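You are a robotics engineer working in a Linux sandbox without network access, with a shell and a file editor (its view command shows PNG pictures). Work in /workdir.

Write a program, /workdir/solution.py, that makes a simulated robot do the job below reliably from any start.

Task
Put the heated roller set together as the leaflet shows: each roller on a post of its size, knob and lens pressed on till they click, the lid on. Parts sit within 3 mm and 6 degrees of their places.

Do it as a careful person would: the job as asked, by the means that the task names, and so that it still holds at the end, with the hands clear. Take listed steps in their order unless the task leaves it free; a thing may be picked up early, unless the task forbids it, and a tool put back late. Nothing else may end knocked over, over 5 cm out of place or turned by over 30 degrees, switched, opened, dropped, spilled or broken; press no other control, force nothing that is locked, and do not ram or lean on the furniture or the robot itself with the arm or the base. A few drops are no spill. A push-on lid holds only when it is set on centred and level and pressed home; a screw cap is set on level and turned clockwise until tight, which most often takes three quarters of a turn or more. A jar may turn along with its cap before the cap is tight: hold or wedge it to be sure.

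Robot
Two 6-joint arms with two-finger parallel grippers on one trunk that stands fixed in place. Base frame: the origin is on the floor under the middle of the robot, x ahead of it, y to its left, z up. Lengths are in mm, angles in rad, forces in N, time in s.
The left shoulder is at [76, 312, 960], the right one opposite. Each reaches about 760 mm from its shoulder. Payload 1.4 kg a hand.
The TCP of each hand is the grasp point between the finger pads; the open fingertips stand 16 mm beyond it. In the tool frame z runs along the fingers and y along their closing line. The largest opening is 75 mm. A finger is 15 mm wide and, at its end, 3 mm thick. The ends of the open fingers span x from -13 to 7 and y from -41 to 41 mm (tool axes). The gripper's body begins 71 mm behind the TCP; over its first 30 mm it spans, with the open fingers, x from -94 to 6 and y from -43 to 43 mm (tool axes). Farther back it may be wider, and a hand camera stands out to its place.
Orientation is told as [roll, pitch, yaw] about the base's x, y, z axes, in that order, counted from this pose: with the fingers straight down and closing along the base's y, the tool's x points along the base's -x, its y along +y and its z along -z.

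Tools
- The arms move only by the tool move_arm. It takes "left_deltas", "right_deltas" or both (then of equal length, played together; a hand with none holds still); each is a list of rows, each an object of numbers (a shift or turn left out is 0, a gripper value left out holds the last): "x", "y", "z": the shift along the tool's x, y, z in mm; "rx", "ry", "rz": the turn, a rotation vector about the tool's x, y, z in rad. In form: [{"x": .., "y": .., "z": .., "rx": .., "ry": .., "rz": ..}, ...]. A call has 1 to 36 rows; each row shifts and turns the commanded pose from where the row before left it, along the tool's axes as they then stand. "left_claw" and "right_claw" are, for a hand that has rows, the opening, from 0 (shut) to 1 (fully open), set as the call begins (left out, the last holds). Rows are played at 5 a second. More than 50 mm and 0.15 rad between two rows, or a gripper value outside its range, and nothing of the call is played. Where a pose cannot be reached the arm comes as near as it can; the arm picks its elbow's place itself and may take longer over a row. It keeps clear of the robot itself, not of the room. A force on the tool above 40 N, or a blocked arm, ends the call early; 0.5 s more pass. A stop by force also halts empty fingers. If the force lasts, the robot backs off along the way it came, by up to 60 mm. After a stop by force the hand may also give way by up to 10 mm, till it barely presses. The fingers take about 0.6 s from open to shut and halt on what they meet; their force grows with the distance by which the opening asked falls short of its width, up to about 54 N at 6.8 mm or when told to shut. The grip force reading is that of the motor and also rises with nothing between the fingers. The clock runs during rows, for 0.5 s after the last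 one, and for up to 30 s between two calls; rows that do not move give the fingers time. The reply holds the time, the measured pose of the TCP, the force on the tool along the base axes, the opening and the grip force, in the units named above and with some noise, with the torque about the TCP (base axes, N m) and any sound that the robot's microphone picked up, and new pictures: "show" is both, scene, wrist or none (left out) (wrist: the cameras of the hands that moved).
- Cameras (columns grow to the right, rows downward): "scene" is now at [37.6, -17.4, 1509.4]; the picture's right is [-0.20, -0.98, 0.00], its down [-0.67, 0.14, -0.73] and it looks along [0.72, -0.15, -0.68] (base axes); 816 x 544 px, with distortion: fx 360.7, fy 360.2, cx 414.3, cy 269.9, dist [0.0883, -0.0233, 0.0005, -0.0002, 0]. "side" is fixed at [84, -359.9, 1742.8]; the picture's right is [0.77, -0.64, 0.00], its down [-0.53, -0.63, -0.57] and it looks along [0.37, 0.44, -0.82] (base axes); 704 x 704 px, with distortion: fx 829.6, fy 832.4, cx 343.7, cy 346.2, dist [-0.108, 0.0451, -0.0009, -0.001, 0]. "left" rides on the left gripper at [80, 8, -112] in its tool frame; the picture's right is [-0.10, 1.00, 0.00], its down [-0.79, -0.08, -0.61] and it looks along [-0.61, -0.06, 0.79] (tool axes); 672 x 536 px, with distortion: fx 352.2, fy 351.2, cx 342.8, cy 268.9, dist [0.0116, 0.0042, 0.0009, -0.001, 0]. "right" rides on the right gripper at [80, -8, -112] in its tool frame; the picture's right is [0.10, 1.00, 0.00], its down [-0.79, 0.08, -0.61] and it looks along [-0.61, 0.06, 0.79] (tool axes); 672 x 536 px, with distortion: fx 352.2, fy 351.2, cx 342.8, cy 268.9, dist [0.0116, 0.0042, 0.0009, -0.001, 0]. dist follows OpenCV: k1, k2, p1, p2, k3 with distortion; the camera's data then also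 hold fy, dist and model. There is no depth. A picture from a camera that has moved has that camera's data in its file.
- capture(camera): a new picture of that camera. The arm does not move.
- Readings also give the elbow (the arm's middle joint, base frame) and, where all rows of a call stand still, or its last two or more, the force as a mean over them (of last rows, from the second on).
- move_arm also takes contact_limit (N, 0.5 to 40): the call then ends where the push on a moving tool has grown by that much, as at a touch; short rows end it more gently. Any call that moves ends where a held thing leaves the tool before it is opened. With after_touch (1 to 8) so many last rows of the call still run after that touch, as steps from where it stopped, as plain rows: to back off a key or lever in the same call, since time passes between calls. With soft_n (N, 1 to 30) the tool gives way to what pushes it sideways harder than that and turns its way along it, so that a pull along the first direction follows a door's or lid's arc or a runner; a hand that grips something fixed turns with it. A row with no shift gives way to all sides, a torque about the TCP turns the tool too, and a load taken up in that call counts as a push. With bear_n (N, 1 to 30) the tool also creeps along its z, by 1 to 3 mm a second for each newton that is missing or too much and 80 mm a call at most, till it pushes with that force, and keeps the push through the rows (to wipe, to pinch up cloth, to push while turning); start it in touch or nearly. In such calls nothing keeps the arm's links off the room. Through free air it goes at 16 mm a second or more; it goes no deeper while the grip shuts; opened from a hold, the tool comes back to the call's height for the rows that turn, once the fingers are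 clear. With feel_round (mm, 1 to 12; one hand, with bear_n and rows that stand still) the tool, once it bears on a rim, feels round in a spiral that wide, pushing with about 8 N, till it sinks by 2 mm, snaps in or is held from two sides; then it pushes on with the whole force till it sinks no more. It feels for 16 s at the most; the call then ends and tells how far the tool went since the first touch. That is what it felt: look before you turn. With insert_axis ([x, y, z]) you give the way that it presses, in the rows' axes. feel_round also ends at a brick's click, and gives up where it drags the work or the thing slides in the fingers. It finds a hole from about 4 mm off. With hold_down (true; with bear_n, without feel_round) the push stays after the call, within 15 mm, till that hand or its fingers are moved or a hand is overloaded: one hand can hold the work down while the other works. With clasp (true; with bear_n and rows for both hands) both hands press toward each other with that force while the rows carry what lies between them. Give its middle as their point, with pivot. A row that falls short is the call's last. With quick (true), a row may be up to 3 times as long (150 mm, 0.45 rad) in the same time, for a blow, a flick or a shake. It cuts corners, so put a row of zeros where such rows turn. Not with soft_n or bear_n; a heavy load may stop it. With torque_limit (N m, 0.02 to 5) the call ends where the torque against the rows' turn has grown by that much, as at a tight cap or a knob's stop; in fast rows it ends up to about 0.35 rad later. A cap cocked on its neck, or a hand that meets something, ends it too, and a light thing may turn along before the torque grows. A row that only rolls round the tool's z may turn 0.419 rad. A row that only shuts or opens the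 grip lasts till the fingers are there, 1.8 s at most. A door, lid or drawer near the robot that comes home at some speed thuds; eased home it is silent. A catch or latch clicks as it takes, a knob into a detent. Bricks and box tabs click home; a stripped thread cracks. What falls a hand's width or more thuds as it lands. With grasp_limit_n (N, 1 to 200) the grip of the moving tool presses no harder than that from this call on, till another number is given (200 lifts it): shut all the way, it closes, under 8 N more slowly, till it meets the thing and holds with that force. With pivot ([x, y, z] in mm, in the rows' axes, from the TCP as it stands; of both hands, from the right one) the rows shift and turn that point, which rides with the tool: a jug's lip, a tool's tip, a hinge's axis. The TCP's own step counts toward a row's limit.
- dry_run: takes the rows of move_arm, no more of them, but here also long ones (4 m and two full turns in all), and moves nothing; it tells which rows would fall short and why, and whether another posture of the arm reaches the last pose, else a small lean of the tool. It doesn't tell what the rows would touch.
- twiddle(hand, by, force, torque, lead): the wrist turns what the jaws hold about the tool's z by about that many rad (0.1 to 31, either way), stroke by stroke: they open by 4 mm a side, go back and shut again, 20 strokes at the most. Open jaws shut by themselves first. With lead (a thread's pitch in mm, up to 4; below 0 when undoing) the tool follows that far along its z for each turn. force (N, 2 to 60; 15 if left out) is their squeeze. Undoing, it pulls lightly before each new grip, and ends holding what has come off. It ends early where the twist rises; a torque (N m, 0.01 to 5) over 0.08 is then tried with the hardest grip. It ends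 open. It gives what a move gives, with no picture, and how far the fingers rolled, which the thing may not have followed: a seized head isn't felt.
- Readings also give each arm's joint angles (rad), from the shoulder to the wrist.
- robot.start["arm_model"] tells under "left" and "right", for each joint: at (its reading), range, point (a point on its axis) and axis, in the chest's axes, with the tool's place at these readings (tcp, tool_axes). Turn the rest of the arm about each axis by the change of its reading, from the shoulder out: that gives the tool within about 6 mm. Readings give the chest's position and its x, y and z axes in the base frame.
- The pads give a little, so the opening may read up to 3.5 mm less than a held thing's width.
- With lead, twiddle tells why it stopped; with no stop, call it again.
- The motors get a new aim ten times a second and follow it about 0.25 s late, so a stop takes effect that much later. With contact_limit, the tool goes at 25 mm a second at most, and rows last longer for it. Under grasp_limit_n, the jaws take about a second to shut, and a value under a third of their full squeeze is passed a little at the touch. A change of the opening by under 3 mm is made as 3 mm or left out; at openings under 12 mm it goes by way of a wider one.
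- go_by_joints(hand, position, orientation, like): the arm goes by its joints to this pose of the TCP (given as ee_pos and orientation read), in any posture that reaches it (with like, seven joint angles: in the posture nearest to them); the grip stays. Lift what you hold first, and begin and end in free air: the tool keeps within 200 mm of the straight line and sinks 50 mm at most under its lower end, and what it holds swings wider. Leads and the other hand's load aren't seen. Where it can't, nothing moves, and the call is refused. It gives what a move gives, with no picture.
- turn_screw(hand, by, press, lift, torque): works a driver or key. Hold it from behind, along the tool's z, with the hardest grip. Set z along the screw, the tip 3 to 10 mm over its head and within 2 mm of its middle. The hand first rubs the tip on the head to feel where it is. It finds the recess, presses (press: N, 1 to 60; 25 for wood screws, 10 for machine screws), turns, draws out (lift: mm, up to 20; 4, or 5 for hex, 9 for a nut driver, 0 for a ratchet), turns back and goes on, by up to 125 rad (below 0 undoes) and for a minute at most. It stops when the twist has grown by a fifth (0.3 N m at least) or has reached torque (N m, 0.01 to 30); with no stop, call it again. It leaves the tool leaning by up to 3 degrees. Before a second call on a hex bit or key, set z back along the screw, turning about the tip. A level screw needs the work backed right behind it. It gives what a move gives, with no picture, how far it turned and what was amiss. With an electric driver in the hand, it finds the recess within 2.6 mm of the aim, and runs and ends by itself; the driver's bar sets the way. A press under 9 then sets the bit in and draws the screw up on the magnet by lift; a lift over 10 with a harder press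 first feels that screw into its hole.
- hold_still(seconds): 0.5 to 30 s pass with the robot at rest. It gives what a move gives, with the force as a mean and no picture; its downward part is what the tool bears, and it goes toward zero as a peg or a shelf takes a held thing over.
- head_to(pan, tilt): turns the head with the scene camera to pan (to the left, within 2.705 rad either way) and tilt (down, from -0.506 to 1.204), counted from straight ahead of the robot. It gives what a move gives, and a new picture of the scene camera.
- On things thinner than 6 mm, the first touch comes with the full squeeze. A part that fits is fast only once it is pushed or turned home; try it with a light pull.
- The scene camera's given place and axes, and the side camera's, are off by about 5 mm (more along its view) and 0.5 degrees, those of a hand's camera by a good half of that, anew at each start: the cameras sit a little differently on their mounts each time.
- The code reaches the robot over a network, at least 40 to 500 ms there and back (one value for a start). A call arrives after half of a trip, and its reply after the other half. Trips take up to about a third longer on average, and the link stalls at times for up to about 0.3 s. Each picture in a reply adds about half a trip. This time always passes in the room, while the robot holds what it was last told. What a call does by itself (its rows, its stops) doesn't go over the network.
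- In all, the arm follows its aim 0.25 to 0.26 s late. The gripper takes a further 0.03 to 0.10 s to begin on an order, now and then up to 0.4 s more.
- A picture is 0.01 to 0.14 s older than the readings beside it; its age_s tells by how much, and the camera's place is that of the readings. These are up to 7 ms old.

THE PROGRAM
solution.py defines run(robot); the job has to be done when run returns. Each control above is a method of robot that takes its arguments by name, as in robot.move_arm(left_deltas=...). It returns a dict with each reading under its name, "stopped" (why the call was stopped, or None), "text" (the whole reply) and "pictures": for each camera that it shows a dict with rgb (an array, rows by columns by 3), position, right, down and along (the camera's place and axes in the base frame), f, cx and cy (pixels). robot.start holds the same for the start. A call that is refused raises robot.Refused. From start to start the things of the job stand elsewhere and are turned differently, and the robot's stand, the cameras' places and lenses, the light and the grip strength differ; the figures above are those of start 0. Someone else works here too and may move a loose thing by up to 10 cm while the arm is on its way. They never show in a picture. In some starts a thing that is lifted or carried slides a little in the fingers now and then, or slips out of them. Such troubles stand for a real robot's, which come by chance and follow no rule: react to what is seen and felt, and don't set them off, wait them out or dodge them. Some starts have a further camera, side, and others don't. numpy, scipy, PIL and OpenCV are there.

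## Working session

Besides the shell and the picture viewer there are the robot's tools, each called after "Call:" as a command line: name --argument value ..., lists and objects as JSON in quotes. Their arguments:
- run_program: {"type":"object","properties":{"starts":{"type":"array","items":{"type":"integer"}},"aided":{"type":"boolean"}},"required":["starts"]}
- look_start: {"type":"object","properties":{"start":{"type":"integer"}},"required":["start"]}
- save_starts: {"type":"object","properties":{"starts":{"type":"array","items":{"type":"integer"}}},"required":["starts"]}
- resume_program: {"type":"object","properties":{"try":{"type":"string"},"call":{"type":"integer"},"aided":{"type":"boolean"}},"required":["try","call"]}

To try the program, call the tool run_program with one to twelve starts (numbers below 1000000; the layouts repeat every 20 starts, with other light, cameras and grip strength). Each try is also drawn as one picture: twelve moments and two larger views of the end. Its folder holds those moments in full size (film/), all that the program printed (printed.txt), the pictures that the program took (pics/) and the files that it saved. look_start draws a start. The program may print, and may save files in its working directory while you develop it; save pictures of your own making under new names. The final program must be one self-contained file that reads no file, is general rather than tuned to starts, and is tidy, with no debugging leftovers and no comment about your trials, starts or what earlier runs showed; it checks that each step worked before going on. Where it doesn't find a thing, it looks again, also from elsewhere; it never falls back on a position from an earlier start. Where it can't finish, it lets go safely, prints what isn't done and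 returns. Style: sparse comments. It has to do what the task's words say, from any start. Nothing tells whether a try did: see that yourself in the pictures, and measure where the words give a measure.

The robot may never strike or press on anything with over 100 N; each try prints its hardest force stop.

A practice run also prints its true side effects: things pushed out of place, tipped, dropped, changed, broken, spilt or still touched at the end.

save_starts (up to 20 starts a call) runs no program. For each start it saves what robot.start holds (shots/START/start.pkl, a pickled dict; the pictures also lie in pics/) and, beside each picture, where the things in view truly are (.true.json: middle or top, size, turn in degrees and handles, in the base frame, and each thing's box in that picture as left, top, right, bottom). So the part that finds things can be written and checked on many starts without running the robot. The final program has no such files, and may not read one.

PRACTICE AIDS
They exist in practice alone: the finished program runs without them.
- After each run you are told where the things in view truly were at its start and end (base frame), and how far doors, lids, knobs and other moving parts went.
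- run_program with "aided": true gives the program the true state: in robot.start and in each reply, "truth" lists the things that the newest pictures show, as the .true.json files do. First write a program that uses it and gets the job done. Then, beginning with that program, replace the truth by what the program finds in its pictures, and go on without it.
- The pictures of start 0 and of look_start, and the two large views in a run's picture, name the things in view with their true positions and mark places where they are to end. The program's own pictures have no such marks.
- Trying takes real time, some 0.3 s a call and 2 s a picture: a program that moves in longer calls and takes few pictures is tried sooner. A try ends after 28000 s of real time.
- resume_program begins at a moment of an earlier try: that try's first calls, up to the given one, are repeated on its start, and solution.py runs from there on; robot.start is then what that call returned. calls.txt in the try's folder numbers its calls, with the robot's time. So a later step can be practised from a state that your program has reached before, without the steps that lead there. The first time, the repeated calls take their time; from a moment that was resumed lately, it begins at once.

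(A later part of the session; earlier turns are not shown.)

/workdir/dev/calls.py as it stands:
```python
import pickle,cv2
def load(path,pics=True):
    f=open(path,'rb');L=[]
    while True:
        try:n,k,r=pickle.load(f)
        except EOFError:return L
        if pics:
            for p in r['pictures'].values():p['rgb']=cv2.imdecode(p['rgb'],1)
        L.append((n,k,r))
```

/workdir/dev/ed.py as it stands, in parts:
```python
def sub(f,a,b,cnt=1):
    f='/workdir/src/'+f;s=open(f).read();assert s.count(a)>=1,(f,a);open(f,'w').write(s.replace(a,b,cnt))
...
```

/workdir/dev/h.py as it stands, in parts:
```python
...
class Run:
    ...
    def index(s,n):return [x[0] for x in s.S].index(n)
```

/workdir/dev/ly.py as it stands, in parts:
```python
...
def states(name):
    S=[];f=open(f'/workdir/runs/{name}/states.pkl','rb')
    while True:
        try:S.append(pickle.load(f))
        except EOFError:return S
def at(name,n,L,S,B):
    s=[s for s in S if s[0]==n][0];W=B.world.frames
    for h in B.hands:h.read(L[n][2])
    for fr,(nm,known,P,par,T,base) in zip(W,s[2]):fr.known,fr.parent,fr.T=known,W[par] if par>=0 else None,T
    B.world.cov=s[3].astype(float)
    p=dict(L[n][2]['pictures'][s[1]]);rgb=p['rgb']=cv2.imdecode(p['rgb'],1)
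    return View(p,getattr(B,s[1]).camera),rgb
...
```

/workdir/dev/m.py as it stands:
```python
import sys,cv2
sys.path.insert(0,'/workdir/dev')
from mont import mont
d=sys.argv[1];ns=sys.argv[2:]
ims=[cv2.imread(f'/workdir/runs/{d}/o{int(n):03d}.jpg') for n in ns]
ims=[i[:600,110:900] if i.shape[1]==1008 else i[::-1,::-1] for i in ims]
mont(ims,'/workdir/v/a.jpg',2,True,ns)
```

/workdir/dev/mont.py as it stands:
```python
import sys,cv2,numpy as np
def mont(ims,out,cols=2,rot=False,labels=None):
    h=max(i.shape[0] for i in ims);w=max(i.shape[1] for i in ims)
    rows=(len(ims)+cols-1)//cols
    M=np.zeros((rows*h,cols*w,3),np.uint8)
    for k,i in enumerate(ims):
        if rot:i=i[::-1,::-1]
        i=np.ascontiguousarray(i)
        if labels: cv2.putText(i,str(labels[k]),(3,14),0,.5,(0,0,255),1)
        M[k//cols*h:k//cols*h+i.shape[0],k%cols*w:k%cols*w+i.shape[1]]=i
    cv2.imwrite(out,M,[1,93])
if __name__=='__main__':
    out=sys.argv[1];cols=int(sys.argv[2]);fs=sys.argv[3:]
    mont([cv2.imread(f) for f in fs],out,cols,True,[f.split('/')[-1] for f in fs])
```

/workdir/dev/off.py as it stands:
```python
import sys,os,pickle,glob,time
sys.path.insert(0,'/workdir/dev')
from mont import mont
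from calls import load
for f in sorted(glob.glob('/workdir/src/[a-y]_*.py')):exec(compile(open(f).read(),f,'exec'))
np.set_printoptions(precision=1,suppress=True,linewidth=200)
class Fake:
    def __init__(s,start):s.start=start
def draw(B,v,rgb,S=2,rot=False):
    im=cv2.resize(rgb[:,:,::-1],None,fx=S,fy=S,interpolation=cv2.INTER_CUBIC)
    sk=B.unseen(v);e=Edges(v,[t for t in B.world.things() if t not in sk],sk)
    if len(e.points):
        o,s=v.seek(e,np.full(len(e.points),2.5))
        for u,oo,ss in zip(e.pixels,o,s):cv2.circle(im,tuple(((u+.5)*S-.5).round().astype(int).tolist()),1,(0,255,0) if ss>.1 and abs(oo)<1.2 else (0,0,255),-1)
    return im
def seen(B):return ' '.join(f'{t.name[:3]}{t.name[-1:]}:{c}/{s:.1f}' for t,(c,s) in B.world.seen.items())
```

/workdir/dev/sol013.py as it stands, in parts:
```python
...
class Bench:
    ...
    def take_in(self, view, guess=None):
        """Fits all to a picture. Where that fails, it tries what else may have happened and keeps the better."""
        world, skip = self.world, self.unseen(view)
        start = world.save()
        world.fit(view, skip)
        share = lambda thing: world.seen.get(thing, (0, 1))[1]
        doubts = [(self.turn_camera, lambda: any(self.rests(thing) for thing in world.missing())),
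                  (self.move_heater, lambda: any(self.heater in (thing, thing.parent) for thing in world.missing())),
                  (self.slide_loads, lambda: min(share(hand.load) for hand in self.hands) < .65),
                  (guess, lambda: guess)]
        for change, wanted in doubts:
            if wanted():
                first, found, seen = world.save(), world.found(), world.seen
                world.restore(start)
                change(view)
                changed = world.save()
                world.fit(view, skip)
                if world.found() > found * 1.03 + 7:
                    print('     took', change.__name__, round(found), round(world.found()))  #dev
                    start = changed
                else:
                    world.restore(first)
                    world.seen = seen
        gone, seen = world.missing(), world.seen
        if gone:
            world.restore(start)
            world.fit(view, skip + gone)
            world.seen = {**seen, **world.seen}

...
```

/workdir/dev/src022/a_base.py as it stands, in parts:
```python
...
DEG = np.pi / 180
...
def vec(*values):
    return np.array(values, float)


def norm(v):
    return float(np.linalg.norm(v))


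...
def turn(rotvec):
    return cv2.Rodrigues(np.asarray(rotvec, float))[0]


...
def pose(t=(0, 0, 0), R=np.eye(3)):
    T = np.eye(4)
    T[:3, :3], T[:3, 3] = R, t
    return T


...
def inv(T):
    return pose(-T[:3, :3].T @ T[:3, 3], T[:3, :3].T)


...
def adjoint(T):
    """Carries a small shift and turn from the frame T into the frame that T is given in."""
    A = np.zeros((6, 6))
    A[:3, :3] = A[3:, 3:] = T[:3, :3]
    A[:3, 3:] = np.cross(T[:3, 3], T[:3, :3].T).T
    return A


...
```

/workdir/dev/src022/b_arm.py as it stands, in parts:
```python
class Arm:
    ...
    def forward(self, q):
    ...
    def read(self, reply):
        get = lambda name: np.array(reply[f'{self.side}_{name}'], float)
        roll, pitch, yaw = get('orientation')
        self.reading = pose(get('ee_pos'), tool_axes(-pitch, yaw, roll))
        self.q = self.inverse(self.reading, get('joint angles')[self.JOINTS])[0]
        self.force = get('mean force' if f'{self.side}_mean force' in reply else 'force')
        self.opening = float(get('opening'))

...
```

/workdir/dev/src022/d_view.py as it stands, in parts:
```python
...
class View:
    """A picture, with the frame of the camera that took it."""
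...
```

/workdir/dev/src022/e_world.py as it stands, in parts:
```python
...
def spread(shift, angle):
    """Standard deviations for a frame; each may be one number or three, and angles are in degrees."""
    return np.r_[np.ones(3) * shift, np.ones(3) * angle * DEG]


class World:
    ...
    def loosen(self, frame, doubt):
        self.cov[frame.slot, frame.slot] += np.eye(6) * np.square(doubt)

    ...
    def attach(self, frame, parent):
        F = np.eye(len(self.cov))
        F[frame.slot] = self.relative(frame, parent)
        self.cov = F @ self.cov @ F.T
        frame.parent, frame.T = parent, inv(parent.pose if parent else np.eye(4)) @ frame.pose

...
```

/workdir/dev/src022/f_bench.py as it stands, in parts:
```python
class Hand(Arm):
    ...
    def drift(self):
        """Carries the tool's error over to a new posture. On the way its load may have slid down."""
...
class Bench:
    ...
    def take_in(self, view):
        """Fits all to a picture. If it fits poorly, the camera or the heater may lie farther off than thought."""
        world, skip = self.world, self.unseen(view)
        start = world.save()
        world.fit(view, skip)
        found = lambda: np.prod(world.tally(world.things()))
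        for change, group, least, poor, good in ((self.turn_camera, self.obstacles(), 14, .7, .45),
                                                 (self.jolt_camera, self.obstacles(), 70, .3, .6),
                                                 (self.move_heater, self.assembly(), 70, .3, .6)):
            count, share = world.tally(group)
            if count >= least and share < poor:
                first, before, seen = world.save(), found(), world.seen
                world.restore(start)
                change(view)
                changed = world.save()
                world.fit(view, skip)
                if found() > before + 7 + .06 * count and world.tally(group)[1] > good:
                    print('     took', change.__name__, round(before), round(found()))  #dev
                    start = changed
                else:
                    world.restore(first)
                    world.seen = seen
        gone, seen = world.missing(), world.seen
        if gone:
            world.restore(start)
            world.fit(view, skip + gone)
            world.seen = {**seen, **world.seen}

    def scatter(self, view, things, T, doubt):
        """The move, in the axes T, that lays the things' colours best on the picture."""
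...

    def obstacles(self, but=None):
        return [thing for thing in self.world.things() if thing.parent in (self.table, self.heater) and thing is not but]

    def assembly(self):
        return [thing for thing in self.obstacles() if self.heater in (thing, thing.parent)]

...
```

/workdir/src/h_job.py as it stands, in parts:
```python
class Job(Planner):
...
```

```bash
cd /workdir; cat dev/ly.py dev/sl3.py dev/seq.py dev/ed.py dev/res.py; ls runs
```

```text
"""find(fallen) at logged looks: ly.py RUN part n n ..."""
exec(open('/workdir/dev/off.py').read())
def dev_look(*a):pass
def states(name):
    S=[];f=open(f'/workdir/runs/{name}/states.pkl','rb')
    while True:
        try:S.append(pickle.load(f))
        except EOFError:return S
def at(name,n,L,S,B):
    s=[s for s in S if s[0]==n][0];W=B.world.frames
    for h in B.hands:h.read(L[n][2])
    for fr,(nm,known,P,par,T,base) in zip(W,s[2]):fr.known,fr.parent,fr.T=known,W[par] if par>=0 else None,T
    B.world.cov=s[3].astype(float)
    p=dict(L[n][2]['pictures'][s[1]]);rgb=p['rgb']=cv2.imdecode(p['rgb'],1)
    return View(p,getattr(B,s[1]).camera),rgb
if __name__=='__main__':
    name,k=sys.argv[1],int(sys.argv[2]);L=load(f'/workdir/runs/{name}/calls.pkl',False);S=states(name);B=Job(Fake(L[0][2]));ims=[]
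    for n in map(int,sys.argv[3:]):
        v,rgb=at(name,n,L,S,B);p=B.parts[k];p.known=False;t=time.time();print('#',n)
        ok=B.find(p,v,True);print(n,ok,ok and (p.at,p.pose[:3,2]),round(time.time()-t,1))
        im=draw(B,v,rgb,2);ims.append(im)
    mont(ims,'/workdir/v/a.jpg',3,True,sys.argv[3:])
"""pre-fit match of a held part: picture-to-picture"""
exec(open('/workdir/dev/ly.py').read().split("if __name__")[0])
for name in sys.argv[1:]:
    L=load(f'/workdir/runs/{name}/calls.pkl',False);S=states(name);B=Job(Fake(L[0][2]));W=B.world;out=[];last={}
    for a,b in zip(S,S[1:]):
        k=b[1]=='right';l=b[4][k]
        if not l or a[1]!=b[1]:continue
        v,rgb=at(name,b[0],L,S,B);h=B.hands[k];p=W.frames[l];F=W.frames
        cam=F.index(h.camera);rel=inv(a[2][cam][2])@a[2][l][2]
        post=W.match(v,[p],h.pieces).get(p,(0,0))
        p.T=inv(h.tool.pose)@h.camera.pose@rel
        pre=W.match(v,[p],h.pieces).get(p,(0,0))
        out.append((b[0],p.name[:3],pre[0],pre[1],post[1]))
    r=np.array([o[3] for o in out]);print(name,len(out),'median',np.median(r).round(2),' '.join(f'#{n}{m}:{c}/{x:.2f}/{y:.2f}' for n,m,c,x,y in out if x<.55 or x<y-.15),flush=True)
"""Runs the current filter through all looks of a logged run."""
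exec(open('/workdir/dev/off.py').read())
def dev_look(*a):pass
def through(name,stop=9999,each=None,quiet=False):
    L=load(f'/workdir/runs/{name}/calls.pkl',False);B=Job(Fake(L[0][2]));W=B.world;pend=None;H=None;st=[];errs=[];rel=None
    for i,(n,k,r) in enumerate(L[1:stop+1],1):
        for h in B.hands:
            h.read(r);c=k.get(h.side+'_claw')
            if c==0 and h.opening>8:pend=h,min([p for p in B.parts if p.known],key=lambda p:norm(place(p.pose,UP*p.grip[0])-h.tool.at));W.loosen(pend[1],spread((1.2,1.2,.3),1))
            if c and h.load:
                p,h.load=h.load,None
                if norm(p.at[:2]-B.seat(p)[:2,3])<20:W.attach(p,B.heater);W.loosen(p,spread(1.5,2));W.loosen(B.heater,spread((.7,.7,0),UP*.3));rel=p;p.offered=True
                else:W.attach(p,B.table);W.loosen(p,spread(1,3));W.tell(p,B.table,upright(p.T[:3,3]*(1,1,0),heading(p.T)),spread((99,99,.3),(.1,.1,99)))
        for t in r.get('truth',[]):
            if 'heater' in t['name']:H=t
        if not r['pictures']:continue
        side=list(r['pictures'])[0];h=getattr(B,side);p=dict(r['pictures'][side]);rgb=p['rgb']=cv2.imdecode(p['rgb'],1)
        far=apart(h.reading,h.looked)[0] if h.looked is getattr(h,'lk',None) else 999
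        for e in B.hands:e.drift()
        h.lk=h.looked;v=View(p,h.camera)
        if not B.heater.known:
            B.find_heater(v)
            for p in B.parts:B.find(p,v)
            continue
        T0=inv(B.heater.pose)@h.tool.pose;d=W.doubt(h.tool,B.heater);B.take_in(v);inn=numbers(inv(T0)@inv(B.heater.pose)@h.tool.pose);u=np.r_[1,1,1,57,57,57]
        if i<12:
            for p in B.parts:p.known or B.find(p,v)
        if rel and B.sees(rel,.6) and norm(rel.T[:3,3]-rel.seat)<4:W.put(rel,B.heater,pose(rel.seat,rel.T[:3,:3] if not rel.round else np.eye(3)),spread(.6,.6))
        rel=None;tr=''
        for e in B.hands:
            c=[t for t in r.get('truth',[]) if e.load and e.load.name.split()[-1]==t['name'].split()[-1]]
            if c and H:
                q=place(upright(vec(*H['centre'][:2],748),half_turn((H['yaw']+90)*DEG))@inv(B.heater.pose)@e.load.pose,UP*e.load.height/2);er=q-min(c,key=lambda t:norm(q-t['centre']))['centre'];tr=f'| err {er}';errs.append(er)
        sh=W.tally(B.obstacles())[1]
        if far>60:st.append(np.r_[inn*u,inn/d,sh])
        if not quiet and (far>60 and (abs(inn/d).max()>2.5) or sh<.6 or tr and norm(er)>3.5):print(i,side[0],'inn',inn*u,'sd',d*u,' '.join(f'{t.name[:3]}:{c}/{s:.1f}' for t,(c,s) in W.seen.items() if t.name),tr)
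        if each:each(B,i,h,v,rgb,r)
        if pend:h,p=pend;W.attach(p,h.tool);W.loosen(p,spread(.3,.5));h.load=p;pend=None
    st=np.array(st);print(name,'rms',np.sqrt((st[:,:12]**2).mean(0)),'share',st[:,12].mean().round(2),'err',np.sqrt((np.array(errs)**2).mean(0)),'heater',B.heater.at-(*H['centre'][:2],748))
    return B
if __name__=='__main__':
    for a in sys.argv[1:]:through(*[int(x) if x.isdigit() else x for x in a.split(':')])
def sub(f,a,b,cnt=1):
    f='/workdir/src/'+f;s=open(f).read();assert s.count(a)>=1,(f,a);open(f,'w').write(s.replace(a,b,cnt))
def cut(f,a,b,new):
    f='/workdir/src/'+f;s=open(f).read();i=s.index(a);j=s.index(b,i) if b else len(s);open(f,'w').write(s[:i]+new+s[j:])


def _resume(robot):
    """Rebuilds the job's state at a logged look, to go on from there."""
    import glob, sys
    sys.path.insert(0, '/workdir/dev')
    from calls import load
    now = robot.start
    for name, n in RESUME:
        L = load(f'/workdir/runs/{name}/calls.pkl', False)
        if abs(L[n][2]['clock'] - now['clock']) < 1 and norm(vec(*L[n][2]['left_ee_pos']) - now['left_ee_pos']) < 1: break
    else:
        raise SystemExit('no such moment')
    S = []; f = open(f'/workdir/runs/{name}/states.pkl', 'rb')
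    while True:
        try: S.append(_pk.load(f))
        except EOFError: break
    robot.start = L[0][2]; B = Job(robot); W = B.world.frames
    for i in range(1, n + 1):
        _, k, r = L[i]
        for h in B.hands:
            for row in k.get(h.side + '_deltas', []):
                h.command = h.command @ pose([row.get(a, 0) for a in 'xyz'], turn([row.get('r' + a, 0) for a in 'xyz']))
            if r['stopped'] and h.side + '_deltas' in k:
                h.read(r); h.command = h.reading
    def put(s):
        for fr, (nm, known, P, par, T, base) in zip(W, s[2]): fr.known, fr.parent, fr.T = known, W[par] if par >= 0 else None, T
    put([s for s in S if all(x[1] for x in s[2])][0])
    B.footprints = np.vstack([place(t.pose, t.solids[0].corners) for t in B.obstacles()])[:, :2]
    s = [s for s in S if s[0] <= n][-1]; put(s); B.world.cov = s[3].astype(float)
    for h, l in zip(B.hands, s[4]):
        h.read(L[s[0]][2]); h.looked = h.reading; h.load = W[l] if l else None
        h.effect = np.kron(np.eye(2), h.reading[:3, :3].T) @ h.forward(h.q)[1]; h.read(now)
    for p in B.parts: p.offered = p.parent is B.heater; p.done = p.offered and not p.clicks
    print('resumed', name, n)
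    return B


def run(robot):
    job = _resume(robot)
    try: TEST(job)
    except Trouble as t: print('Stopped', t)
002_start1
003_start1
004_start1
005_start1
005_start3
006_start3
007_start3
008_start1
008_start3
009_start3
010_start0
011_start0
011_start3
012_start1
012_start2
012_start4
012_start5
012_start6
012_start7
013_start10
013_start11
013_start12
013_start13
013_start14
013_start15
013_start16
013_start17
013_start18
013_start19
013_start8
013_start9
014_start20
014_start21
014_start22
014_start23
014_start24
014_start25
014_start26
014_start27
014_start28
014_start29
014_start30
014_start31
015_start23
016_start24
017_start29
018_start24
019_start23
020_start27
021_start25
022_start0
022_start13
022_start3
022_start8
023_start25
024_start2
024_start9
```

```bash
cd /workdir; grep -v "^    align\|heard" runs/024_start9/log.txt | cut -c1-220 | head -120
```

```text
    look #6 r [ 0.5 -0.2  1.5  1.  -0.3  1.5] [0.3 0.3 0.2] hea:83/0.9 lar:45/0.9 lar:40/0.9 med:45/1.0 med:48/0.9 sma:48/1.0 sma:49/0.9 pin:47/1.0 len:14/1.0 kno:23/1.0 lid:151/1.0
found [('lar', [507.0, 187.0, 744.0]), ('lar', [508.0, 257.0, 744.0]), ('med', [507.0, 119.0, 744.0]), ('med', [506.0, 55.0, 744.0]), ('sma', [505.0, -46.0, 745.0]), ('sma', [505.0, -104.0, 745.0]), ('pin', [504.0, -198.
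plan large roller left 3.2 [ 44.  -13.7  -6.2] False
    look #9 l [ 4.5  5.   3.  -3.4  1.  -1. ] [-0.3 -1.1  1.1] hea:128/0.7 lar:105/1.0 lar:77/0.9 med:95/1.0 med:79/1.0 lid:101/0.9
    look #11 l [ 4.   2.4  3.3 -3.2  0.9 -0.8] [-1.  -3.5  1.3] hea:106/0.5 lar:130/1.0 lar:106/1.0 med:98/1.0 med:80/0.9 lid:88/0.9
    grasp miss [ 1.6 -0.3  1.2]
    opening 35.8
    look #14 l [ 3.5  2.4  3.2 -3.2  0.9 -0.8] [-1.3 -3.5  1.5] hea:41/0.5 lar:135/0.8 lar:146/0.9 med:105/0.8 med:84/0.8 lid:91/0.9
  SLIDE large roller 8
    look #16 l [ 6.8  1.7  2.7 -3.1  1.1 -1.1] [ 0.8 -3.  -0. ] hea:28/0.9 lar:124/0.5 | err [-3.1  1.1  1. ] tilt 1/8.6
    look #24 l [10.8  2.4  0.8 -3.3  1.3 -1.2] [ 2.9 -2.9  0.3] hea:30/0.9 lar:118/0.5 | err [-4.3  0.7  0.9] tilt 8/0.5
    look #28 l [10.7  2.4  0.6 -3.4  1.3 -1.3] [ 2.8 -2.8  0.2] lar:116/0.5 | err [-3.5  1.   0.8] tilt 11/2.7
    look #33 l [10.1  5.2  0.4 -3.5  1.3 -1.5] [2.3 0.1 0.2] hea:18/0.9 lar:114/0.5 | err [-4.2  0.4  1.2] tilt 11/2.9
    look #35 l [10.2  6.   0.4 -3.6  1.2 -1.5] [2.5 0.9 0.3] hea:19/0.9 lar:113/0.5 | err [-3.5  0.9  1. ] tilt 11/2.7
    dipped [ 0.5 -0.1 -3.2]
    threaded [ 9.9 -1.2 51.5]
    look #41 l [10.3  5.5  0.9 -3.6  1.2 -1.5] [2.8 0.5 0.6] hea:24/0.9 lar:132/0.5 | err [-2.4  0.3  0.2] tilt 9/0.7
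    dipped [ 1.8  0.  -3.2]
    threaded [14.9 -2.3 51.3]
    look #47 l [10.4  5.4  0.9 -3.6  1.2 -1.5] [2.9 0.3 0.6] hea:24/0.9 lar:129/0.5 | err [-1.5  0.3  1.2] tilt 9/0.6
    dipped [ 1.8  0.6 -3.3]
    threaded [10.9 -1.4 50.8]
    look #53 l [ 9.9  5.1  1.  -3.6  1.1 -1.5] [2.6 0.1 0.6] hea:24/0.9 lar:132/0.5 | err [-1.5  0.8  0.1] tilt 10/0.7
    dipped [ 0.8 -0.1 -4.6]
    threaded [11.  -1.7 51. ]
    look #59 l [ 8.5  4.1 -0.  -3.6  1.  -1.6] [ 1.2 -1.  -0.1] hea:22/0.9 lar:131/0.5 | err [-1.1  0.9  0.1] tilt 9/0.2
    dipped [ 3.1 -0.2 -1.7]
    threaded [14.8 -1.2 52.7]
    look #68 l [ 8.5  3.7 -0.5 -3.5  0.9 -1.5] [ 1.2 -1.4 -0.6] hea:41/0.9 lar:130/0.5 | err [-1.4  0.5  0.7] tilt 7/2.0
    look #70 l [10.6  4.6 -0.1 -3.6  1.  -1.4] [ 3.1 -0.8  0.2] hea:30/0.8 lar:130/0.5 | err [-1.8 -0.1  0.8] tilt 8/1.4
    dipped [ 0.9  0.5 -6.2]
    threaded [-1.9  0.1 40.9]
    down [1.6 0.4 2. ] [-0.1 -0. ] [-0.1  0.   1.4]
    look #78 l [10.4  5.6 -1.7 -3.7  1.  -1.6] [ 3.  -0.4 -0. ] hea:23/0.9 lar:92/1.0
    seated? [ 0.9 -0.   0.7] [-0.2 -0. ] 14.9 (np.int64(92), np.float64(0.9782608695652174))
    seated? [ 0.9 -0.   0.7] [-0.2 -0. ] 14.9 (np.int64(92), np.float64(0.9782608695652174))
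plan large roller left 2.6 [32.  -3.9 -5.8] False
    look #80 l [ 7.9  4.  -2.2 -3.4  0.5 -1.4] [ 0.4 -2.3 -0.5] hea:100/0.9 lar:47/0.7 lar:114/0.9 med:77/1.0 med:8/0.9 lid:53/0.9
    look #82 l [ 7.9  3.7 -2.4 -3.4  0.5 -1.5] [ 0.3 -2.5 -0.6] hea:74/0.8 lar:45/0.4 lar:124/1.0 med:77/1.0 lid:40/0.8
    grasp miss [1.1 0.2 0.7]
    opening 35.8
    look #85 l [ 7.7  3.7 -2.5 -3.5  0.5 -1.6] [ 0.1 -2.5 -0.5] hea:24/0.5 lar:16/0.8 lar:131/1.0 med:58/0.9 lid:33/0.7
  SLIDE large roller 8
    look #87 l [ 7.5  7.2 -1.5 -3.4  0.7 -1.6] [ 0.3  0.4 -0.2] hea:101/1.0 lar:128/0.4 lid:39/0.8 | err [-3.7  1.1  1.2] tilt 0/8.8
    look #90 l [ 7.5  6.8 -1.9 -3.6  0.7 -1.5] [ 0.2  0.  -0.3] hea:92/1.0 lar:29/1.0 lar:129/0.3 lid:34/0.9 | err [-3.2  0.2  0.3] tilt 9/0.2
    look #96 l [ 9.2  6.7 -0.9 -3.6  0.8 -1.5] [ 2.  -0.   0.8] hea:102/1.0 lar:21/1.0 lar:129/0.3 lid:32/0.7 | err [-3.   0.9  0.7] tilt 8/0.5
    look #99 l [ 7.4  5.9 -1.2 -3.5  0.7 -1.5] [ 0.4 -0.6  0.1] hea:95/1.0 lar:28/0.9 lar:129/0.3 lid:33/0.8 | err [-3.   0.7 -0.1] tilt 9/0.6
    dipped [ 1.1 -0.5 -2.5]
    threaded [10.2  0.5 50.8]
    look #106 l [ 7.5  5.4 -1.  -3.6  0.7 -1.5] [ 0.6 -1.1  0.3] hea:92/0.9 lar:30/0.9 lar:133/0.8 lid:36/0.7 | err [-1.2  1.1  0.6] tilt 2/2.0
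    look #110 l [ 8.8  4.3  0.2 -3.5  0.9 -1.4] [ 2.2 -2.2  1.5] hea:96/1.0 lar:27/1.0 lar:133/0.8 lid:36/0.8 | err [-0.8  0.4  0.8] tilt 1/1.5
    dipped [ 3.7  0.1 -6.8]
    threaded [-1.7  0.6 32.7]
    down [-2.7  1.1 -2.5] [ 0.5 -0.1] [-0.7  0.6  5.7]
    look #119 l [ 8.1  4.3 -0.  -3.5  0.8 -1.5] [ 1.8 -2.2  1.5] hea:73/1.0 lar:61/0.8 lar:124/0.9 lid:25/0.7
    seated? [-0.8 -0.2  0.3] [-0.1  0. ] 1.9 (np.int64(124), np.float64(0.9193548387096774))
    seated? [-0.8 -0.2  0.3] [-0.1  0. ] 1.9 (np.int64(124), np.float64(0.9193548387096774))
plan medium roller left 3.4 [ 48.  -21.5   0.1] False
    look #121 l [ 6.   6.9 -1.7 -3.6  0.6 -1.2] [-0.6  0.2  0.4] hea:91/0.8 lar:39/0.5 lar:81/0.6 med:98/0.9 med:92/0.9 sma:64/0.9 sma:57/0.7 pin:16/0.8 lid:126/0.9
    look #123 l [ 5.7  7.1 -1.6 -3.5  0.6 -1.2] [-0.7  0.4  0.6] hea:74/0.6 lar:21/0.9 lar:76/0.4 med:119/0.9 med:96/1.0 sma:65/0.7 sma:58/0.6 lid:99/0.8
    grasp miss [ 0.5 -0.2  1.6]
    opening 29.1
    look #126 l [ 5.4  7.1 -1.6 -3.7  0.5 -1.2] [-0.9  0.4  0.8] hea:40/0.4 lar:23/0.9 lar:58/0.7 med:116/0.6 med:103/0.7 sma:67/0.7 sma:42/0.5 lid:106/0.8
  SLIDE medium roller -8
    look #128 l [ 6.6  5.6 -1.5 -3.4  0.2 -1. ] [ 1.2 -1.7 -0.1] lar:63/0.9 med:108/0.3 | err [0.6 1.  8.8] tilt 0/8.2
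    look #136 l [ 7.2  6.9  0.4 -3.6  0.1 -1.1] [ 2.4 -0.3  1.1] hea:45/1.0 lar:84/0.9 lar:31/1.0 med:110/0.4 | err [1.  0.  9.6] tilt 5/2.5
    look #140 l [ 4.9  8.  -1.1 -3.7 -0.1 -1.1] [ 0.1  0.7 -0.1] hea:49/0.9 lar:89/0.8 lar:49/0.9 med:110/0.4 | err [0.4 0.4 9.4] tilt 5/2.2
    look #146 l [ 6.7  7.9  1.1 -3.6 -0.  -1.2] [2.3 0.8 2.2] hea:49/0.9 lar:87/0.8 lar:56/0.9 med:110/0.4 | err [-1.6  0.4  9.8] tilt 1/1.3
    dipped [ -1.8   0.3 -13.9]
    threaded [-1.7  0.9 40.5]
    down [-2.7  1.8  6.4] [ 0.4 -0.2] [-1.   0.1  3.2]
    look #155 l [ 7.9  7.1 -2.1 -3.7 -0.  -1.2] [ 3.5  0.5 -0.7] hea:48/0.9 lar:85/0.9 lar:36/0.9 med:105/0.4 lid:5/1.0 | err [-0.4  0.6  8.8] tilt 0/1.7
    look #159 l [ 8.4  5.8 -0.5 -3.5  0.1 -1.2] [ 4.1 -0.8  0.9] hea:51/0.9 lar:88/0.8 lar:56/0.9 med:103/0.4 | err [-0.7  0.3  9.5] tilt 0/1.9
    dipped [ -2.4   0.5 -17.5]
    threaded [-3.5  1.1 36.3]
    down [-2.7  1.6  5.7] [ 1.2 -0.6] [-4.3  0.8  2.7]
    look #170 l [ 8.7  5.2 -2.4 -3.5  0.1 -1.1] [ 4.6 -1.2 -0.9] hea:50/1.0 lar:87/0.9 lar:38/0.9 med:103/0.4 | err [1.1 0.1 9. ] tilt 1/2.1
    look #176 l [ 8.   5.  -1.2 -3.6  0.1 -1. ] [ 3.9 -1.3  0.3] hea:52/0.9 lar:87/0.9 lar:37/0.9 med:103/0.4 | err [0.5 0.7 9.4] tilt 1/2.2
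    look #182 l [ 3.3  2.8 -0.2 -3.3 -0.1 -1. ] [ 0.1 -2.5 -0.1] hea:29/0.9 lar:78/0.9 lar:25/1.0 med:103/0.4 | err [ 0.2 -0.   8.9] tilt 4/2.8
    look #188 l [ 3.7  2.2  0.3 -3.3 -0.  -1. ] [ 0.6 -3.2  0.4] hea:41/0.9 lar:85/0.8 lar:70/0.9 med:103/0.4 | err [0.2 0.  9.2] tilt 3/2.1
    dipped [-1.7  0.5 -8. ]
    threaded [-2.2  0.5 33.7]
    down [ 2.  -1.   7.6] [-0.9  0. ] [-0.1 -0.7  6.7]
    look #196 l [ 5.1  2.9  2.2 -3.5  0.  -1. ] [ 2.  -2.3  2.1] hea:45/1.0 lar:82/1.0 lar:40/0.9 med:106/0.4 | err [ 0.3 -0.2  8.3] tilt 1/0.7
    dipped [ 1.3 -0.6 -4.3]
    threaded [ 1.8 -0.8 37.7]
    down [0.5 0.4 5.5] [-0.6  0.1] [ 2.4 -0.7  6.7]
    look #205 l [ 4.3  2.6  0.2 -3.4  0.1 -1. ] [ 1.  -2.8  0.6] hea:50/0.9 lar:84/0.9 lar:33/1.0 med:107/0.4 | err [0.4 0.1 8.4] tilt 2/1.5
    look #207 l [ 4.5  2.5  0.1 -3.4  0.  -1. ] [ 1.1 -2.9  0.5] hea:48/0.9 lar:84/0.9 lar:29/1.0 med:107/0.4 | err [ 0.3 -0.1  8.3] tilt 2/1.4
    dipped [-1.3  0.1 -6. ]
    threaded [-1.9  0.1 28.8]
    down [0.5 0.2 6.9] [-0.3 -0. ] [ 0.4 -0.6  6.3]
    look #215 l [ 5.8  4.3  1.3 -3.5  0.1 -1. ] [ 2.5 -1.3  2.1] hea:46/1.0 lar:82/0.9 lar:42/0.9 med:107/0.4 | err [0.3 0.  8.4] tilt 1/0.2
    dipped [ 2.   1.  -4.3]
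    threaded [ 2.1 -0.4 28.2]
    down [-0.2 -0.8  4.8] [-0.4  0.1] [ 0.7 -0.2  6.6]
Trying again: the medium roller does not go in.
Stopped: there is no room for the medium roller.
The hands could not be cleared: there is no room for the medium roller.
Not done: medium roller, medium roller, small roller, small roller, pin cup, lens, knob, lid.
calls 221 clock 374.4 real 865 cpu 35
```

```bash
cd /workdir; cat dev/off.py; cat > dev/sl4.py <<'EOF'
"""Fake slides at logged looks: error of the load's foot and axis against the logged estimate."""
exec(open('/workdir/dev/ly.py').read().split("if __name__")[0])
import builtins
quiet=lambda *a:took.append(a[1]) if 'took' in a[0] else None
g=np.random.default_rng(1);res={};amp=float(sys.argv[1])
for name in sys.argv[2:]:
    L=load(f'/workdir/runs/{name}/calls.pkl',False);S=states(name);B=Job(Fake(L[0][2]));W=B.world;F=W.frames
    for i in range(2,len(S)-1):
        a,b=S[i-1],S[i];k=b[1]=='right'
        ls=[(j,l) for j,l in enumerate(b[4]) if l and not a[4][j]]
        if not ls:continue
        j,l=ls[0];h=B.hands[j];p=F[l]
        # state of the look before, part attached, slid, then two looks
        at(name,a[0],L,S,B);W.attach(p,h.tool);W.loosen(p,spread(.3,.5))
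        for e in B.hands:e.looked=e.reading;e.effect=np.kron(np.eye(2),e.reading[:3,:3].T)@e.forward(e.q)[1];e.load=None
        h.load=p
        c=np.zeros(3);t=g.uniform(-10,10)*DEG*amp*(1 if p.round else .6);m=(1 if p.height>30 else .5)*amp
        d=p.T[:3,2]*g.uniform(0,6)*m+vec(1,0,1)*g.uniform(-2,2,3)*m
        p.T=pose(d,turn((0,t,0)))@p.T
        out=[];took=[]
        for s in S[i:i+2]:
            if not s[4][j]:break
            for e in B.hands:e.read(L[s[0]][2]);e.drift()
            q=dict(L[s[0]][2]['pictures'][s[1]]);q['rgb']=cv2.imdecode(q['rgb'],1);v=View(q,getattr(B,s[1]).camera)
            print=quiet;B.take_in(v);print=builtins.print
            ref=inv(s[2][F.index(B.heater)][2])@s[2][l][2];now=inv(B.heater.pose)@p.pose
            out.append((norm((now-ref)[:2,3]),(now-ref)[2,3],np.arccos(min(1,now[:3,2]@ref[:3,2]))/DEG,W.seen.get(p,(0,0))[1]))
        res.setdefault(p.name[:3],[]).append(out[-1]+('slide_load' in took,))
        if out[-1][0]>2 or abs(out[-1][1])>2.5 or out[-1][2]>4 or (amp==0 and 'slide_load' in took):print(name,b[0],p.name[:3],'slide',d.round(1),round(t/DEG),np.array(out).round(1).tolist(),took,flush=True)
for n,r in res.items():
    r=np.array(r,float);print(n,len(r),'rms side,z,tilt',np.sqrt((r[:,:3]**2).mean(0)).round(1),'share',r[:,3].mean().round(2),'took',r[:,4].mean().round(2))
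h.load=None
EOF
time python3 dev/sl4.py 1 014_start20 014_start21 014_start22 014_start23
```

```text
import sys,os,pickle,glob,time
sys.path.insert(0,'/workdir/dev')
from mont import mont
from calls import load
for f in sorted(glob.glob('/workdir/src/[a-y]_*.py')):exec(compile(open(f).read(),f,'exec'))
np.set_printoptions(precision=1,suppress=True,linewidth=200)
class Fake:
    def __init__(s,start):s.start=start
def draw(B,v,rgb,S=2,rot=False):
    im=cv2.resize(rgb[:,:,::-1],None,fx=S,fy=S,interpolation=cv2.INTER_CUBIC)
    sk=B.unseen(v);e=Edges(v,[t for t in B.world.things() if t not in sk],sk)
    if len(e.points):
        o,s=v.seek(e,np.full(len(e.points),2.5))
        for u,oo,ss in zip(e.pixels,o,s):cv2.circle(im,tuple(((u+.5)*S-.5).round().astype(int).tolist()),1,(0,255,0) if ss>.1 and abs(oo)<1.2 else (0,0,255),-1)
    return im
def seen(B):return ' '.join(f'{t.name[:3]}{t.name[-1:]}:{c}/{s:.1f}' for t,(c,s) in B.world.seen.items())
014_start20 16 lar slide [-5.7 -0.1 -4.5] 0 [[0.3, 6.8, 0.5, 0.4], [0.3, 6.8, 0.6, 0.4]] []
014_start20 54 med slide [-3.1 -0.1 -3. ] 5 [[4.7, 0.6, 5.5, 0.7], [4.5, 0.6, 5.6, 0.7]] []
014_start20 94 sma slide [-1.4  0.   0.8] 5 [[2.4, -0.5, 5.0, 0.7], [2.0, -0.6, 4.6, 0.7]] []
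014_start20 113 sma slide [-3.  -0.  -0.6] 4 [[2.0, 0.2, 4.6, 0.8], [1.7, 0.0, 4.3, 0.8]] []
014_start20 153 len slide [-0.  0. -1.] 8 [[3.6, 1.4, 8.4, 0.5]] []
014_start20 250 lid slide [-5.   0.  -4.1] 2 [[5.0, 0.7, 2.2, 0.5]] []
014_start21 16 lar slide [ 0.6 -0.   1.3] -5 [[4.2, -0.6, 4.9, 0.5], [3.8, -0.5, 4.6, 0.5]] []
014_start21 39 lar slide [-0.2 -0.   0.8] -4 [[4.5, 0.0, 3.0, 0.5], [4.0, -0.2, 2.3, 0.5]] []
014_start21 58 med slide [-0.6 -0.  -1.6] -7 [[6.3, -1.9, 7.1, 0.6], [6.2, -2.0, 7.0, 0.6]] []
014_start21 82 med slide [-0.7  0.  -1.7] -10 [[8.5, 2.9, 9.2, 0.4], [8.6, 2.7, 9.1, 0.2]] []
014_start21 130 sma slide [-4.5  0.  -4.5] -9 [[9.1, 6.7, 8.4, 0.2], [9.3, 6.6, 8.4, 0.3]] []
014_start21 272 lid slide [-1.3 -0.   0.5] -3 [[5.9, -0.6, 2.4, 0.5]] []
014_start22 54 med slide [-1.  -0.  -2.4] 5 [[5.6, -0.7, 5.0, 0.5], [5.2, -0.8, 4.9, 0.5]] []
014_start22 78 med slide [-2.9  0.  -2.3] -8 [[9.7, 3.8, 8.4, 0.3], [9.8, 1.8, 8.2, 0.3]] []
014_start22 97 sma slide [-0.3  0.  -2.5] 6 [[6.9, 1.9, 5.4, 0.5], [6.6, 1.8, 5.3, 0.5]] []
014_start22 120 sma slide [-2.4  0.  -3.4] 9 [[9.1, 4.7, 9.3, 0.3], [9.1, 4.6, 9.3, 0.2]] []
014_start22 216 kno slide [-0.5  0.  -1. ] 5 [[0.8, -0.5, 3.6, 0.7], [0.8, -0.8, 4.6, 0.7]] []
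014_start23 16 lar slide [-5.4 -0.  -3.6] -4 [[5.1, 6.9, 4.6, 0.3], [4.9, 7.1, 4.8, 0.3]] []
014_start23 40 lar slide [-2.8 -0.  -5. ] 6 [[6.1, 1.4, 7.0, 0.3], [5.7, 1.3, 7.2, 0.4]] []
014_start23 101 sma slide [-3.7 -0.  -3.2] 5 [[3.3, -0.0, 4.4, 0.8], [2.6, -0.0, 3.8, 0.7]] []
014_start23 123 sma slide [-3.6  0.2 -4.3] -8 [[8.8, 2.2, 8.5, 0.3], [8.6, 2.1, 8.5, 0.3]] []
014_start23 171 len slide [-2.   0.  -3.2] -7 [[2.9, -1.1, 6.7, 0.7]] []
014_start23 189 len slide [-1.  -0.  -1.4] 4 [[1.5, 0.9, 4.5, 0.6], [1.5, 1.0, 4.6, 0.7]] []
014_start23 259 kno slide [-1.3 -0.  -0.2] -6 [[2.8, -0.2, 7.8, 0.4], [2.2, 1.0, 7.7, 0.4]] []
014_start23 280 kno slide [-0.9  0.  -2.1] 6 [[2.6, -0.3, 4.3, 0.9], [2.1, -0.3, 3.3, 0.9]] []
014_start23 324 lid slide [-3.2 -0.  -2.4] -5 [[9.2, -0.7, 4.5, 0.4]] []
lar 8 rms side,z,tilt [3.5 3.5 3.6] share 0.51 took 0.0
med 8 rms side,z,tilt [5.7 1.4 5.7] share 0.57 took 0.0
sma 8 rms side,z,tilt [6.1 3.  6.3] share 0.55 took 0.0
pin 4 rms side,z,tilt [1.  0.3 1.9] share 0.59 took 0.0
len 8 rms side,z,tilt [1.9 0.8 4.7] share 0.65 took 0.0
kno 5 rms side,z,tilt [1.4 0.6 4.6] share 0.72 took 0.0
lid 10 rms side,z,tilt [3.9 0.7 2. ] share 0.59 took 0.0
real	0m47.013s
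user	1m27.501s
sys	0m1.119s
```

```bash
cd /workdir; python3 - <<'EOF'
exec(open('dev/ed.py').read())
sub('f_bench.py','''        """Fits all to a picture. If it fits poorly, the camera or the heater may lie farther off than thought."""''','''        """Fits all to a picture. If it fits poorly, the camera, the heater or a load may lie farther off than thought."""''')
sub('f_bench.py','''                                                 (self.move_heater, self.assembly(), 70, .3, .6)):''','''                                                 (self.move_heater, self.assembly(), 70, .3, .6),
                                                 (self.slide_load, self.loads(), 14, .8, .55)):''')
sub('f_bench.py','''    def obstacles(self, but=None):''','''    def slide_load(self, view):
        for part in self.loads():
            part.T = self.scatter(view, [part], part.parent.pose, spread((3, 0, 3), (0, 5, 0))) @ part.T
            A = adjoint(inv(part.T))
            self.world.cov[part.slot, part.slot] += A * spread((2, .3, 2), (.5, 3, .5)) ** 2 @ A.T

    def loads(self):
        return [hand.load for hand in self.hands if hand.load]

    def obstacles(self, but=None):''')
EOF
time python3 dev/sl4.py 1 014_start20 014_start21 014_start22 014_start23;  python3 dev/sl4.py 0 014_start20 014_start21 014_start22 014_start23
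```

```text
014_start20 94 sma slide [-1.4  0.   0.8] 5 [[2.4, -0.5, 5.0, 0.7], [2.0, -0.6, 4.6, 0.7]] []
014_start20 153 len slide [-0.  0. -1.] 8 [[3.6, 1.4, 8.4, 0.5]] []
014_start21 16 lar slide [ 0.6 -0.   1.3] -5 [[4.2, -0.6, 4.9, 0.5], [3.8, -0.5, 4.6, 0.5]] []
014_start21 58 med slide [-0.6 -0.  -1.6] -7 [[6.3, -1.9, 7.1, 0.6], [6.2, -2.0, 7.0, 0.6]] []
014_start22 54 med slide [-1.  -0.  -2.4] 5 [[0.4, -1.3, 4.6, 0.7], [0.3, -1.3, 4.4, 0.7]] ['slide_load']
014_start22 216 kno slide [-0.5  0.  -1. ] 5 [[0.8, -0.5, 3.6, 0.7], [0.8, -0.8, 4.6, 0.7]] []
014_start23 59 med slide [-1.8  0.1 -2.6] -1 [[0.3, -1.4, 4.7, 0.8], [0.3, -1.3, 4.6, 0.7]] ['slide_load']
014_start23 101 sma slide [-3.7 -0.  -3.2] 5 [[3.3, -0.0, 4.4, 0.8], [2.6, -0.0, 3.8, 0.7]] []
014_start23 171 len slide [-2.   0.  -3.2] -7 [[2.9, -1.1, 6.7, 0.7]] []
014_start23 189 len slide [-1.  -0.  -1.4] 4 [[1.5, 0.9, 4.5, 0.6], [1.5, 1.0, 4.6, 0.7]] []
014_start23 259 kno slide [-1.3 -0.  -0.2] -6 [[2.1, -0.7, 1.9, 0.9], [2.5, -0.6, 1.1, 0.9]] ['slide_load']
014_start23 280 kno slide [-0.9  0.  -2.1] 6 [[2.6, -0.3, 4.3, 0.9], [2.1, -0.3, 3.3, 0.9]] []
lar 8 rms side,z,tilt [1.5 0.3 1.8] share 0.72 took 0.62
med 8 rms side,z,tilt [2.2 1.  3.4] share 0.77 took 0.62
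sma 8 rms side,z,tilt [1.3 0.3 2.4] share 0.8 took 0.62
pin 4 rms side,z,tilt [1.  0.3 1.9] share 0.59 took 0.0
len 8 rms side,z,tilt [1.9 0.8 4.7] share 0.65 took 0.0
kno 5 rms side,z,tilt [1.5 0.5 2.6] share 0.85 took 0.4
lid 10 rms side,z,tilt [0.9 0.7 0.4] share 0.72 took 0.5
014_start20 94 sma slide [-0.  0.  0.] 0 [[0.2, -0.8, 3.6, 0.8], [0.2, -0.8, 3.4, 0.8]] ['slide_load']
014_start21 105 sma slide [0. 0. 0.] 0 [[0.0, 0.0, 0.0, 0.7], [0.4, -0.6, 2.6, 0.8]] ['slide_load']
014_start22 35 lar slide [0. 0. 0.] 0 [[0.0, -0.0, 0.0, 0.9], [0.8, 0.3, 0.1, 0.9]] ['slide_load']
014_start22 216 kno slide [ 0.  0. -0.] 0 [[5.5, -1.9, 3.4, 0.9], [5.5, -1.9, 3.5, 0.8]] ['slide_load']
014_start23 78 med slide [0. 0. 0.] 0 [[0.9, 0.7, 1.0, 0.9], [0.8, 0.6, 0.8, 0.9]] ['slide_load']
014_start23 101 sma slide [-0.  0. -0.] 0 [[0.0, -0.0, 0.0, 0.7], [0.5, -0.0, 1.7, 0.8]] ['slide_load']
lar 8 rms side,z,tilt [0.3 0.1 0.1] share 0.8 took 0.12
med 8 rms side,z,tilt [0.3 0.2 0.3] share 0.76 took 0.12
sma 8 rms side,z,tilt [0.2 0.4 1.6] share 0.81 took 0.38
pin 4 rms side,z,tilt [0. 0. 0.] share 0.57 took 0.0
len 8 rms side,z,tilt [0. 0. 0.] share 0.73 took 0.0
kno 5 rms side,z,tilt [2.5 0.9 1.6] share 0.88 took 0.2
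lid 10 rms side,z,tilt [0.6 0.3 0.3] share 0.72 took 0.0
real	1m15.269s
user	2m20.365s
sys	0m0.847s
```

```bash
cd /workdir; awk '/plan knob/,/plan lid/' runs/014_start22/log.txt | cut -c1-200; grep -n "look #9[1-9] \|look #10[0-9] " runs/014_start20/log.txt | cut -c1-200; python3 dev/m.py 014_start22 214 216 219
```

```text
plan knob left 2.0 [ 48.  -42.2 -20.9] False
    look #208 l [ 9.9  9.7 -1.4  0.7  0.9  2.9] [1.4 0.9 1.5] kno:64/1.0 lid:194/0.9
    look #210 l [ 9.7  7.5 -1.6  0.7  0.8  3.2] [ 1.1 -1.3  1.4] kno:68/0.8 lid:128/0.9
    align [-2.3 -1.4  0.9] None
    grasp miss [-0.9  0.3 -1.5]
    opening 24.6
    look #214 l [10.1  7.1 -2.   1.1  1.   3.4] [ 1.5 -1.8  0.9] kno:44/0.6 lid:107/0.9
    look #216 l [ 9.2  6.3 -3.5  0.7  0.7  3. ] [ 0.5 -1.5 -0.3] lar:41/0.7 lar:35/0.4 med:22/0.9 med:106/0.6 sma:25/0.9 sma:95/0.5 pin:24/0.1 kno:45/0.5 lid:197/0.8 | err [-0.1 -0.  -0.8] tilt 1/1.0
    look #218 l [ 7.7  6.4 -4.2  0.7  0.6  3. ] [-1.  -1.2 -0.9] lar:38/0.9 lar:41/0.4 med:22/1.0 med:95/0.7 sma:25/0.8 sma:70/0.7 pin:26/0.2 kno:45/0.6 lid:161/0.8 | err [ 0.3  0.4 -0.7] tilt 0/0.1
    align [ 0.3  0.4 -1.3] None
    dipped [ 0.6 -0.  -8.8]
    down [ 0.2 -0.6  0.4] [ 0.  -0.1] [-0.8  0.6  5.7]
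    look #225 l [ 9.3  6.8 -4.   0.7  0.6  3. ] [ 0.7 -0.9 -0.5] lar:44/0.5 lar:33/0.4 med:40/0.5 med:102/0.5 sma:40/0.6 sma:76/0.6 pin:27/0.2 kno:66/1.0 lid:193/0.9
    seated? [-0.2  0.1  1.7] [-1.8  1.2] 19.2 (np.int64(66), np.float64(0.9696969696969697))
    seated? [-0.2  0.1  1.7] [-1.8  1.2] 19.2 (np.int64(66), np.float64(0.9696969696969697))
    seated? [-0.2  0.1  1.7] [-1.8  1.2] 19.2 (np.int64(66), np.float64(0.9696969696969697))
plan press left 24.0 -20.814866411233496
    look #227 l [ 7.8  6.1 -3.1  0.9  0.5  2.7] [-0.3 -1.7 -0.1] lar:18/0.8 lar:30/0.4 med:51/0.9 med:102/0.9 sma:31/0.8 sma:94/1.0 pin:21/0.2 kno:64/1.0 lid:218/0.9
    look #231 l [ 7.8  5.3 -2.6  1.2  0.4  2.6] [-0.4 -2.4  0.5] lar:11/0.9 lar:28/0.5 med:49/0.9 med:107/0.8 sma:24/0.9 sma:97/1.0 pin:19/0.0 kno:61/1.0 lid:154/0.9
    align [ 2.  -1.  -2.1] None
    look #235 l [ 8.5  5.8 -1.2  1.   0.6  2.6] [ 0.4 -1.9  1.9] lar:11/0.9 lar:31/0.5 med:49/0.9 med:107/0.9 sma:20/0.9 sma:96/0.9 pin:16/0.1 kno:60/1.0 lid:152/0.9
    align [ 0.4  0.3 -2.4] None
    press 5 [ 0.8 -0.4  4.7] False [ 0.9 -0.4 -0.7]
   #239 heard snap
    press 17 [-0.5 -0.1 14.5] True [-1.1  0.  -5.6]
    look #242 l [ 8.5  6.  -1.   1.   0.6  2.6] [ 0.5 -1.7  2.1] hea:3/0.0 lar:27/0.9 lar:38/0.4 med:49/1.0 med:98/0.9 sma:41/0.9 sma:88/0.9 pin:20/0.1 kno:44/1.0 lid:215/0.9
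    seated? [-0.5  0.   1.3] [-2.6  1.5] 18.9 (np.int64(44), np.float64(1.0))
    seated? [-0.5  0.   1.3] [-2.6  1.5] 18.9 (np.int64(44), np.float64(1.0))
plan lid right 5.4 [ 48.    0.6 -20.1] (array([ 510.5, -107.9,  748.7]), -20)
74:    look #92 l [-1.3 10.2 -1.9 -0.1 -1.3  1.6] [1.1 4.  0.4] sma:98/0.7 sma:163/0.7 pin:61/0.7 kno:28/0.8 lid:110/0.8
75:    look #94 l [-2.4  4.9 -1.5  0.3 -1.2  1.2] [ 0.2 -0.2  0.2] lar:48/0.9 med:56/1.0 sma:98/0.6 lid:34/1.0 | err [-1.7  0.9 -0.6] tilt 1/0.8
76:    look #96 l [-1.3  4.3 -0.8  0.3 -1.1  1.1] [ 1.3 -0.7  0.9] lar:61/0.8 med:64/1.0 med:23/1.0 sma:98/0.7 lid:38/0.9 | err [-1.9  0.6 -0.1] tilt 1/0.2
81:    look #104 l [-1.3  5.7 -0.2  0.2 -1.   1.1] [1.3 0.7 1.6] lar:54/0.9 lar:7/0.0 med:54/1.0 med:70/0.9 sma:97/1.0 lid:48/0.9
85:    look #106 l [-1.9  7.4 -1.5  0.  -1.3  1.3] [0.3 1.8 1.1] sma:94/0.9 pin:54/0.9 len:21/1.0 kno:30/1.0 lid:207/0.9
86:    look #108 l [-1.8  4.9 -1.3  0.2 -1.3  1.5] [ 0.3 -0.6  1.3] sma:102/1.0 pin:56/0.8 len:18/1.0 kno:28/1.0 lid:182/0.9[ WARN:0@0.033] global loadsave.cpp:275 findDecoder imread_('/workdir/runs/014_start22/o219.jpg'): can't open/read file: check file path/integrity
Traceback (most recent call last):
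  File "/workdir/dev/m.py", line 6, in <module>
    ims=[i[:600,110:900] if i.shape[1]==1008 else i[::-1,::-1] for i in ims]
                            ^^^^^^^
AttributeError: 'NoneType' object has no attribute 'shape'
```

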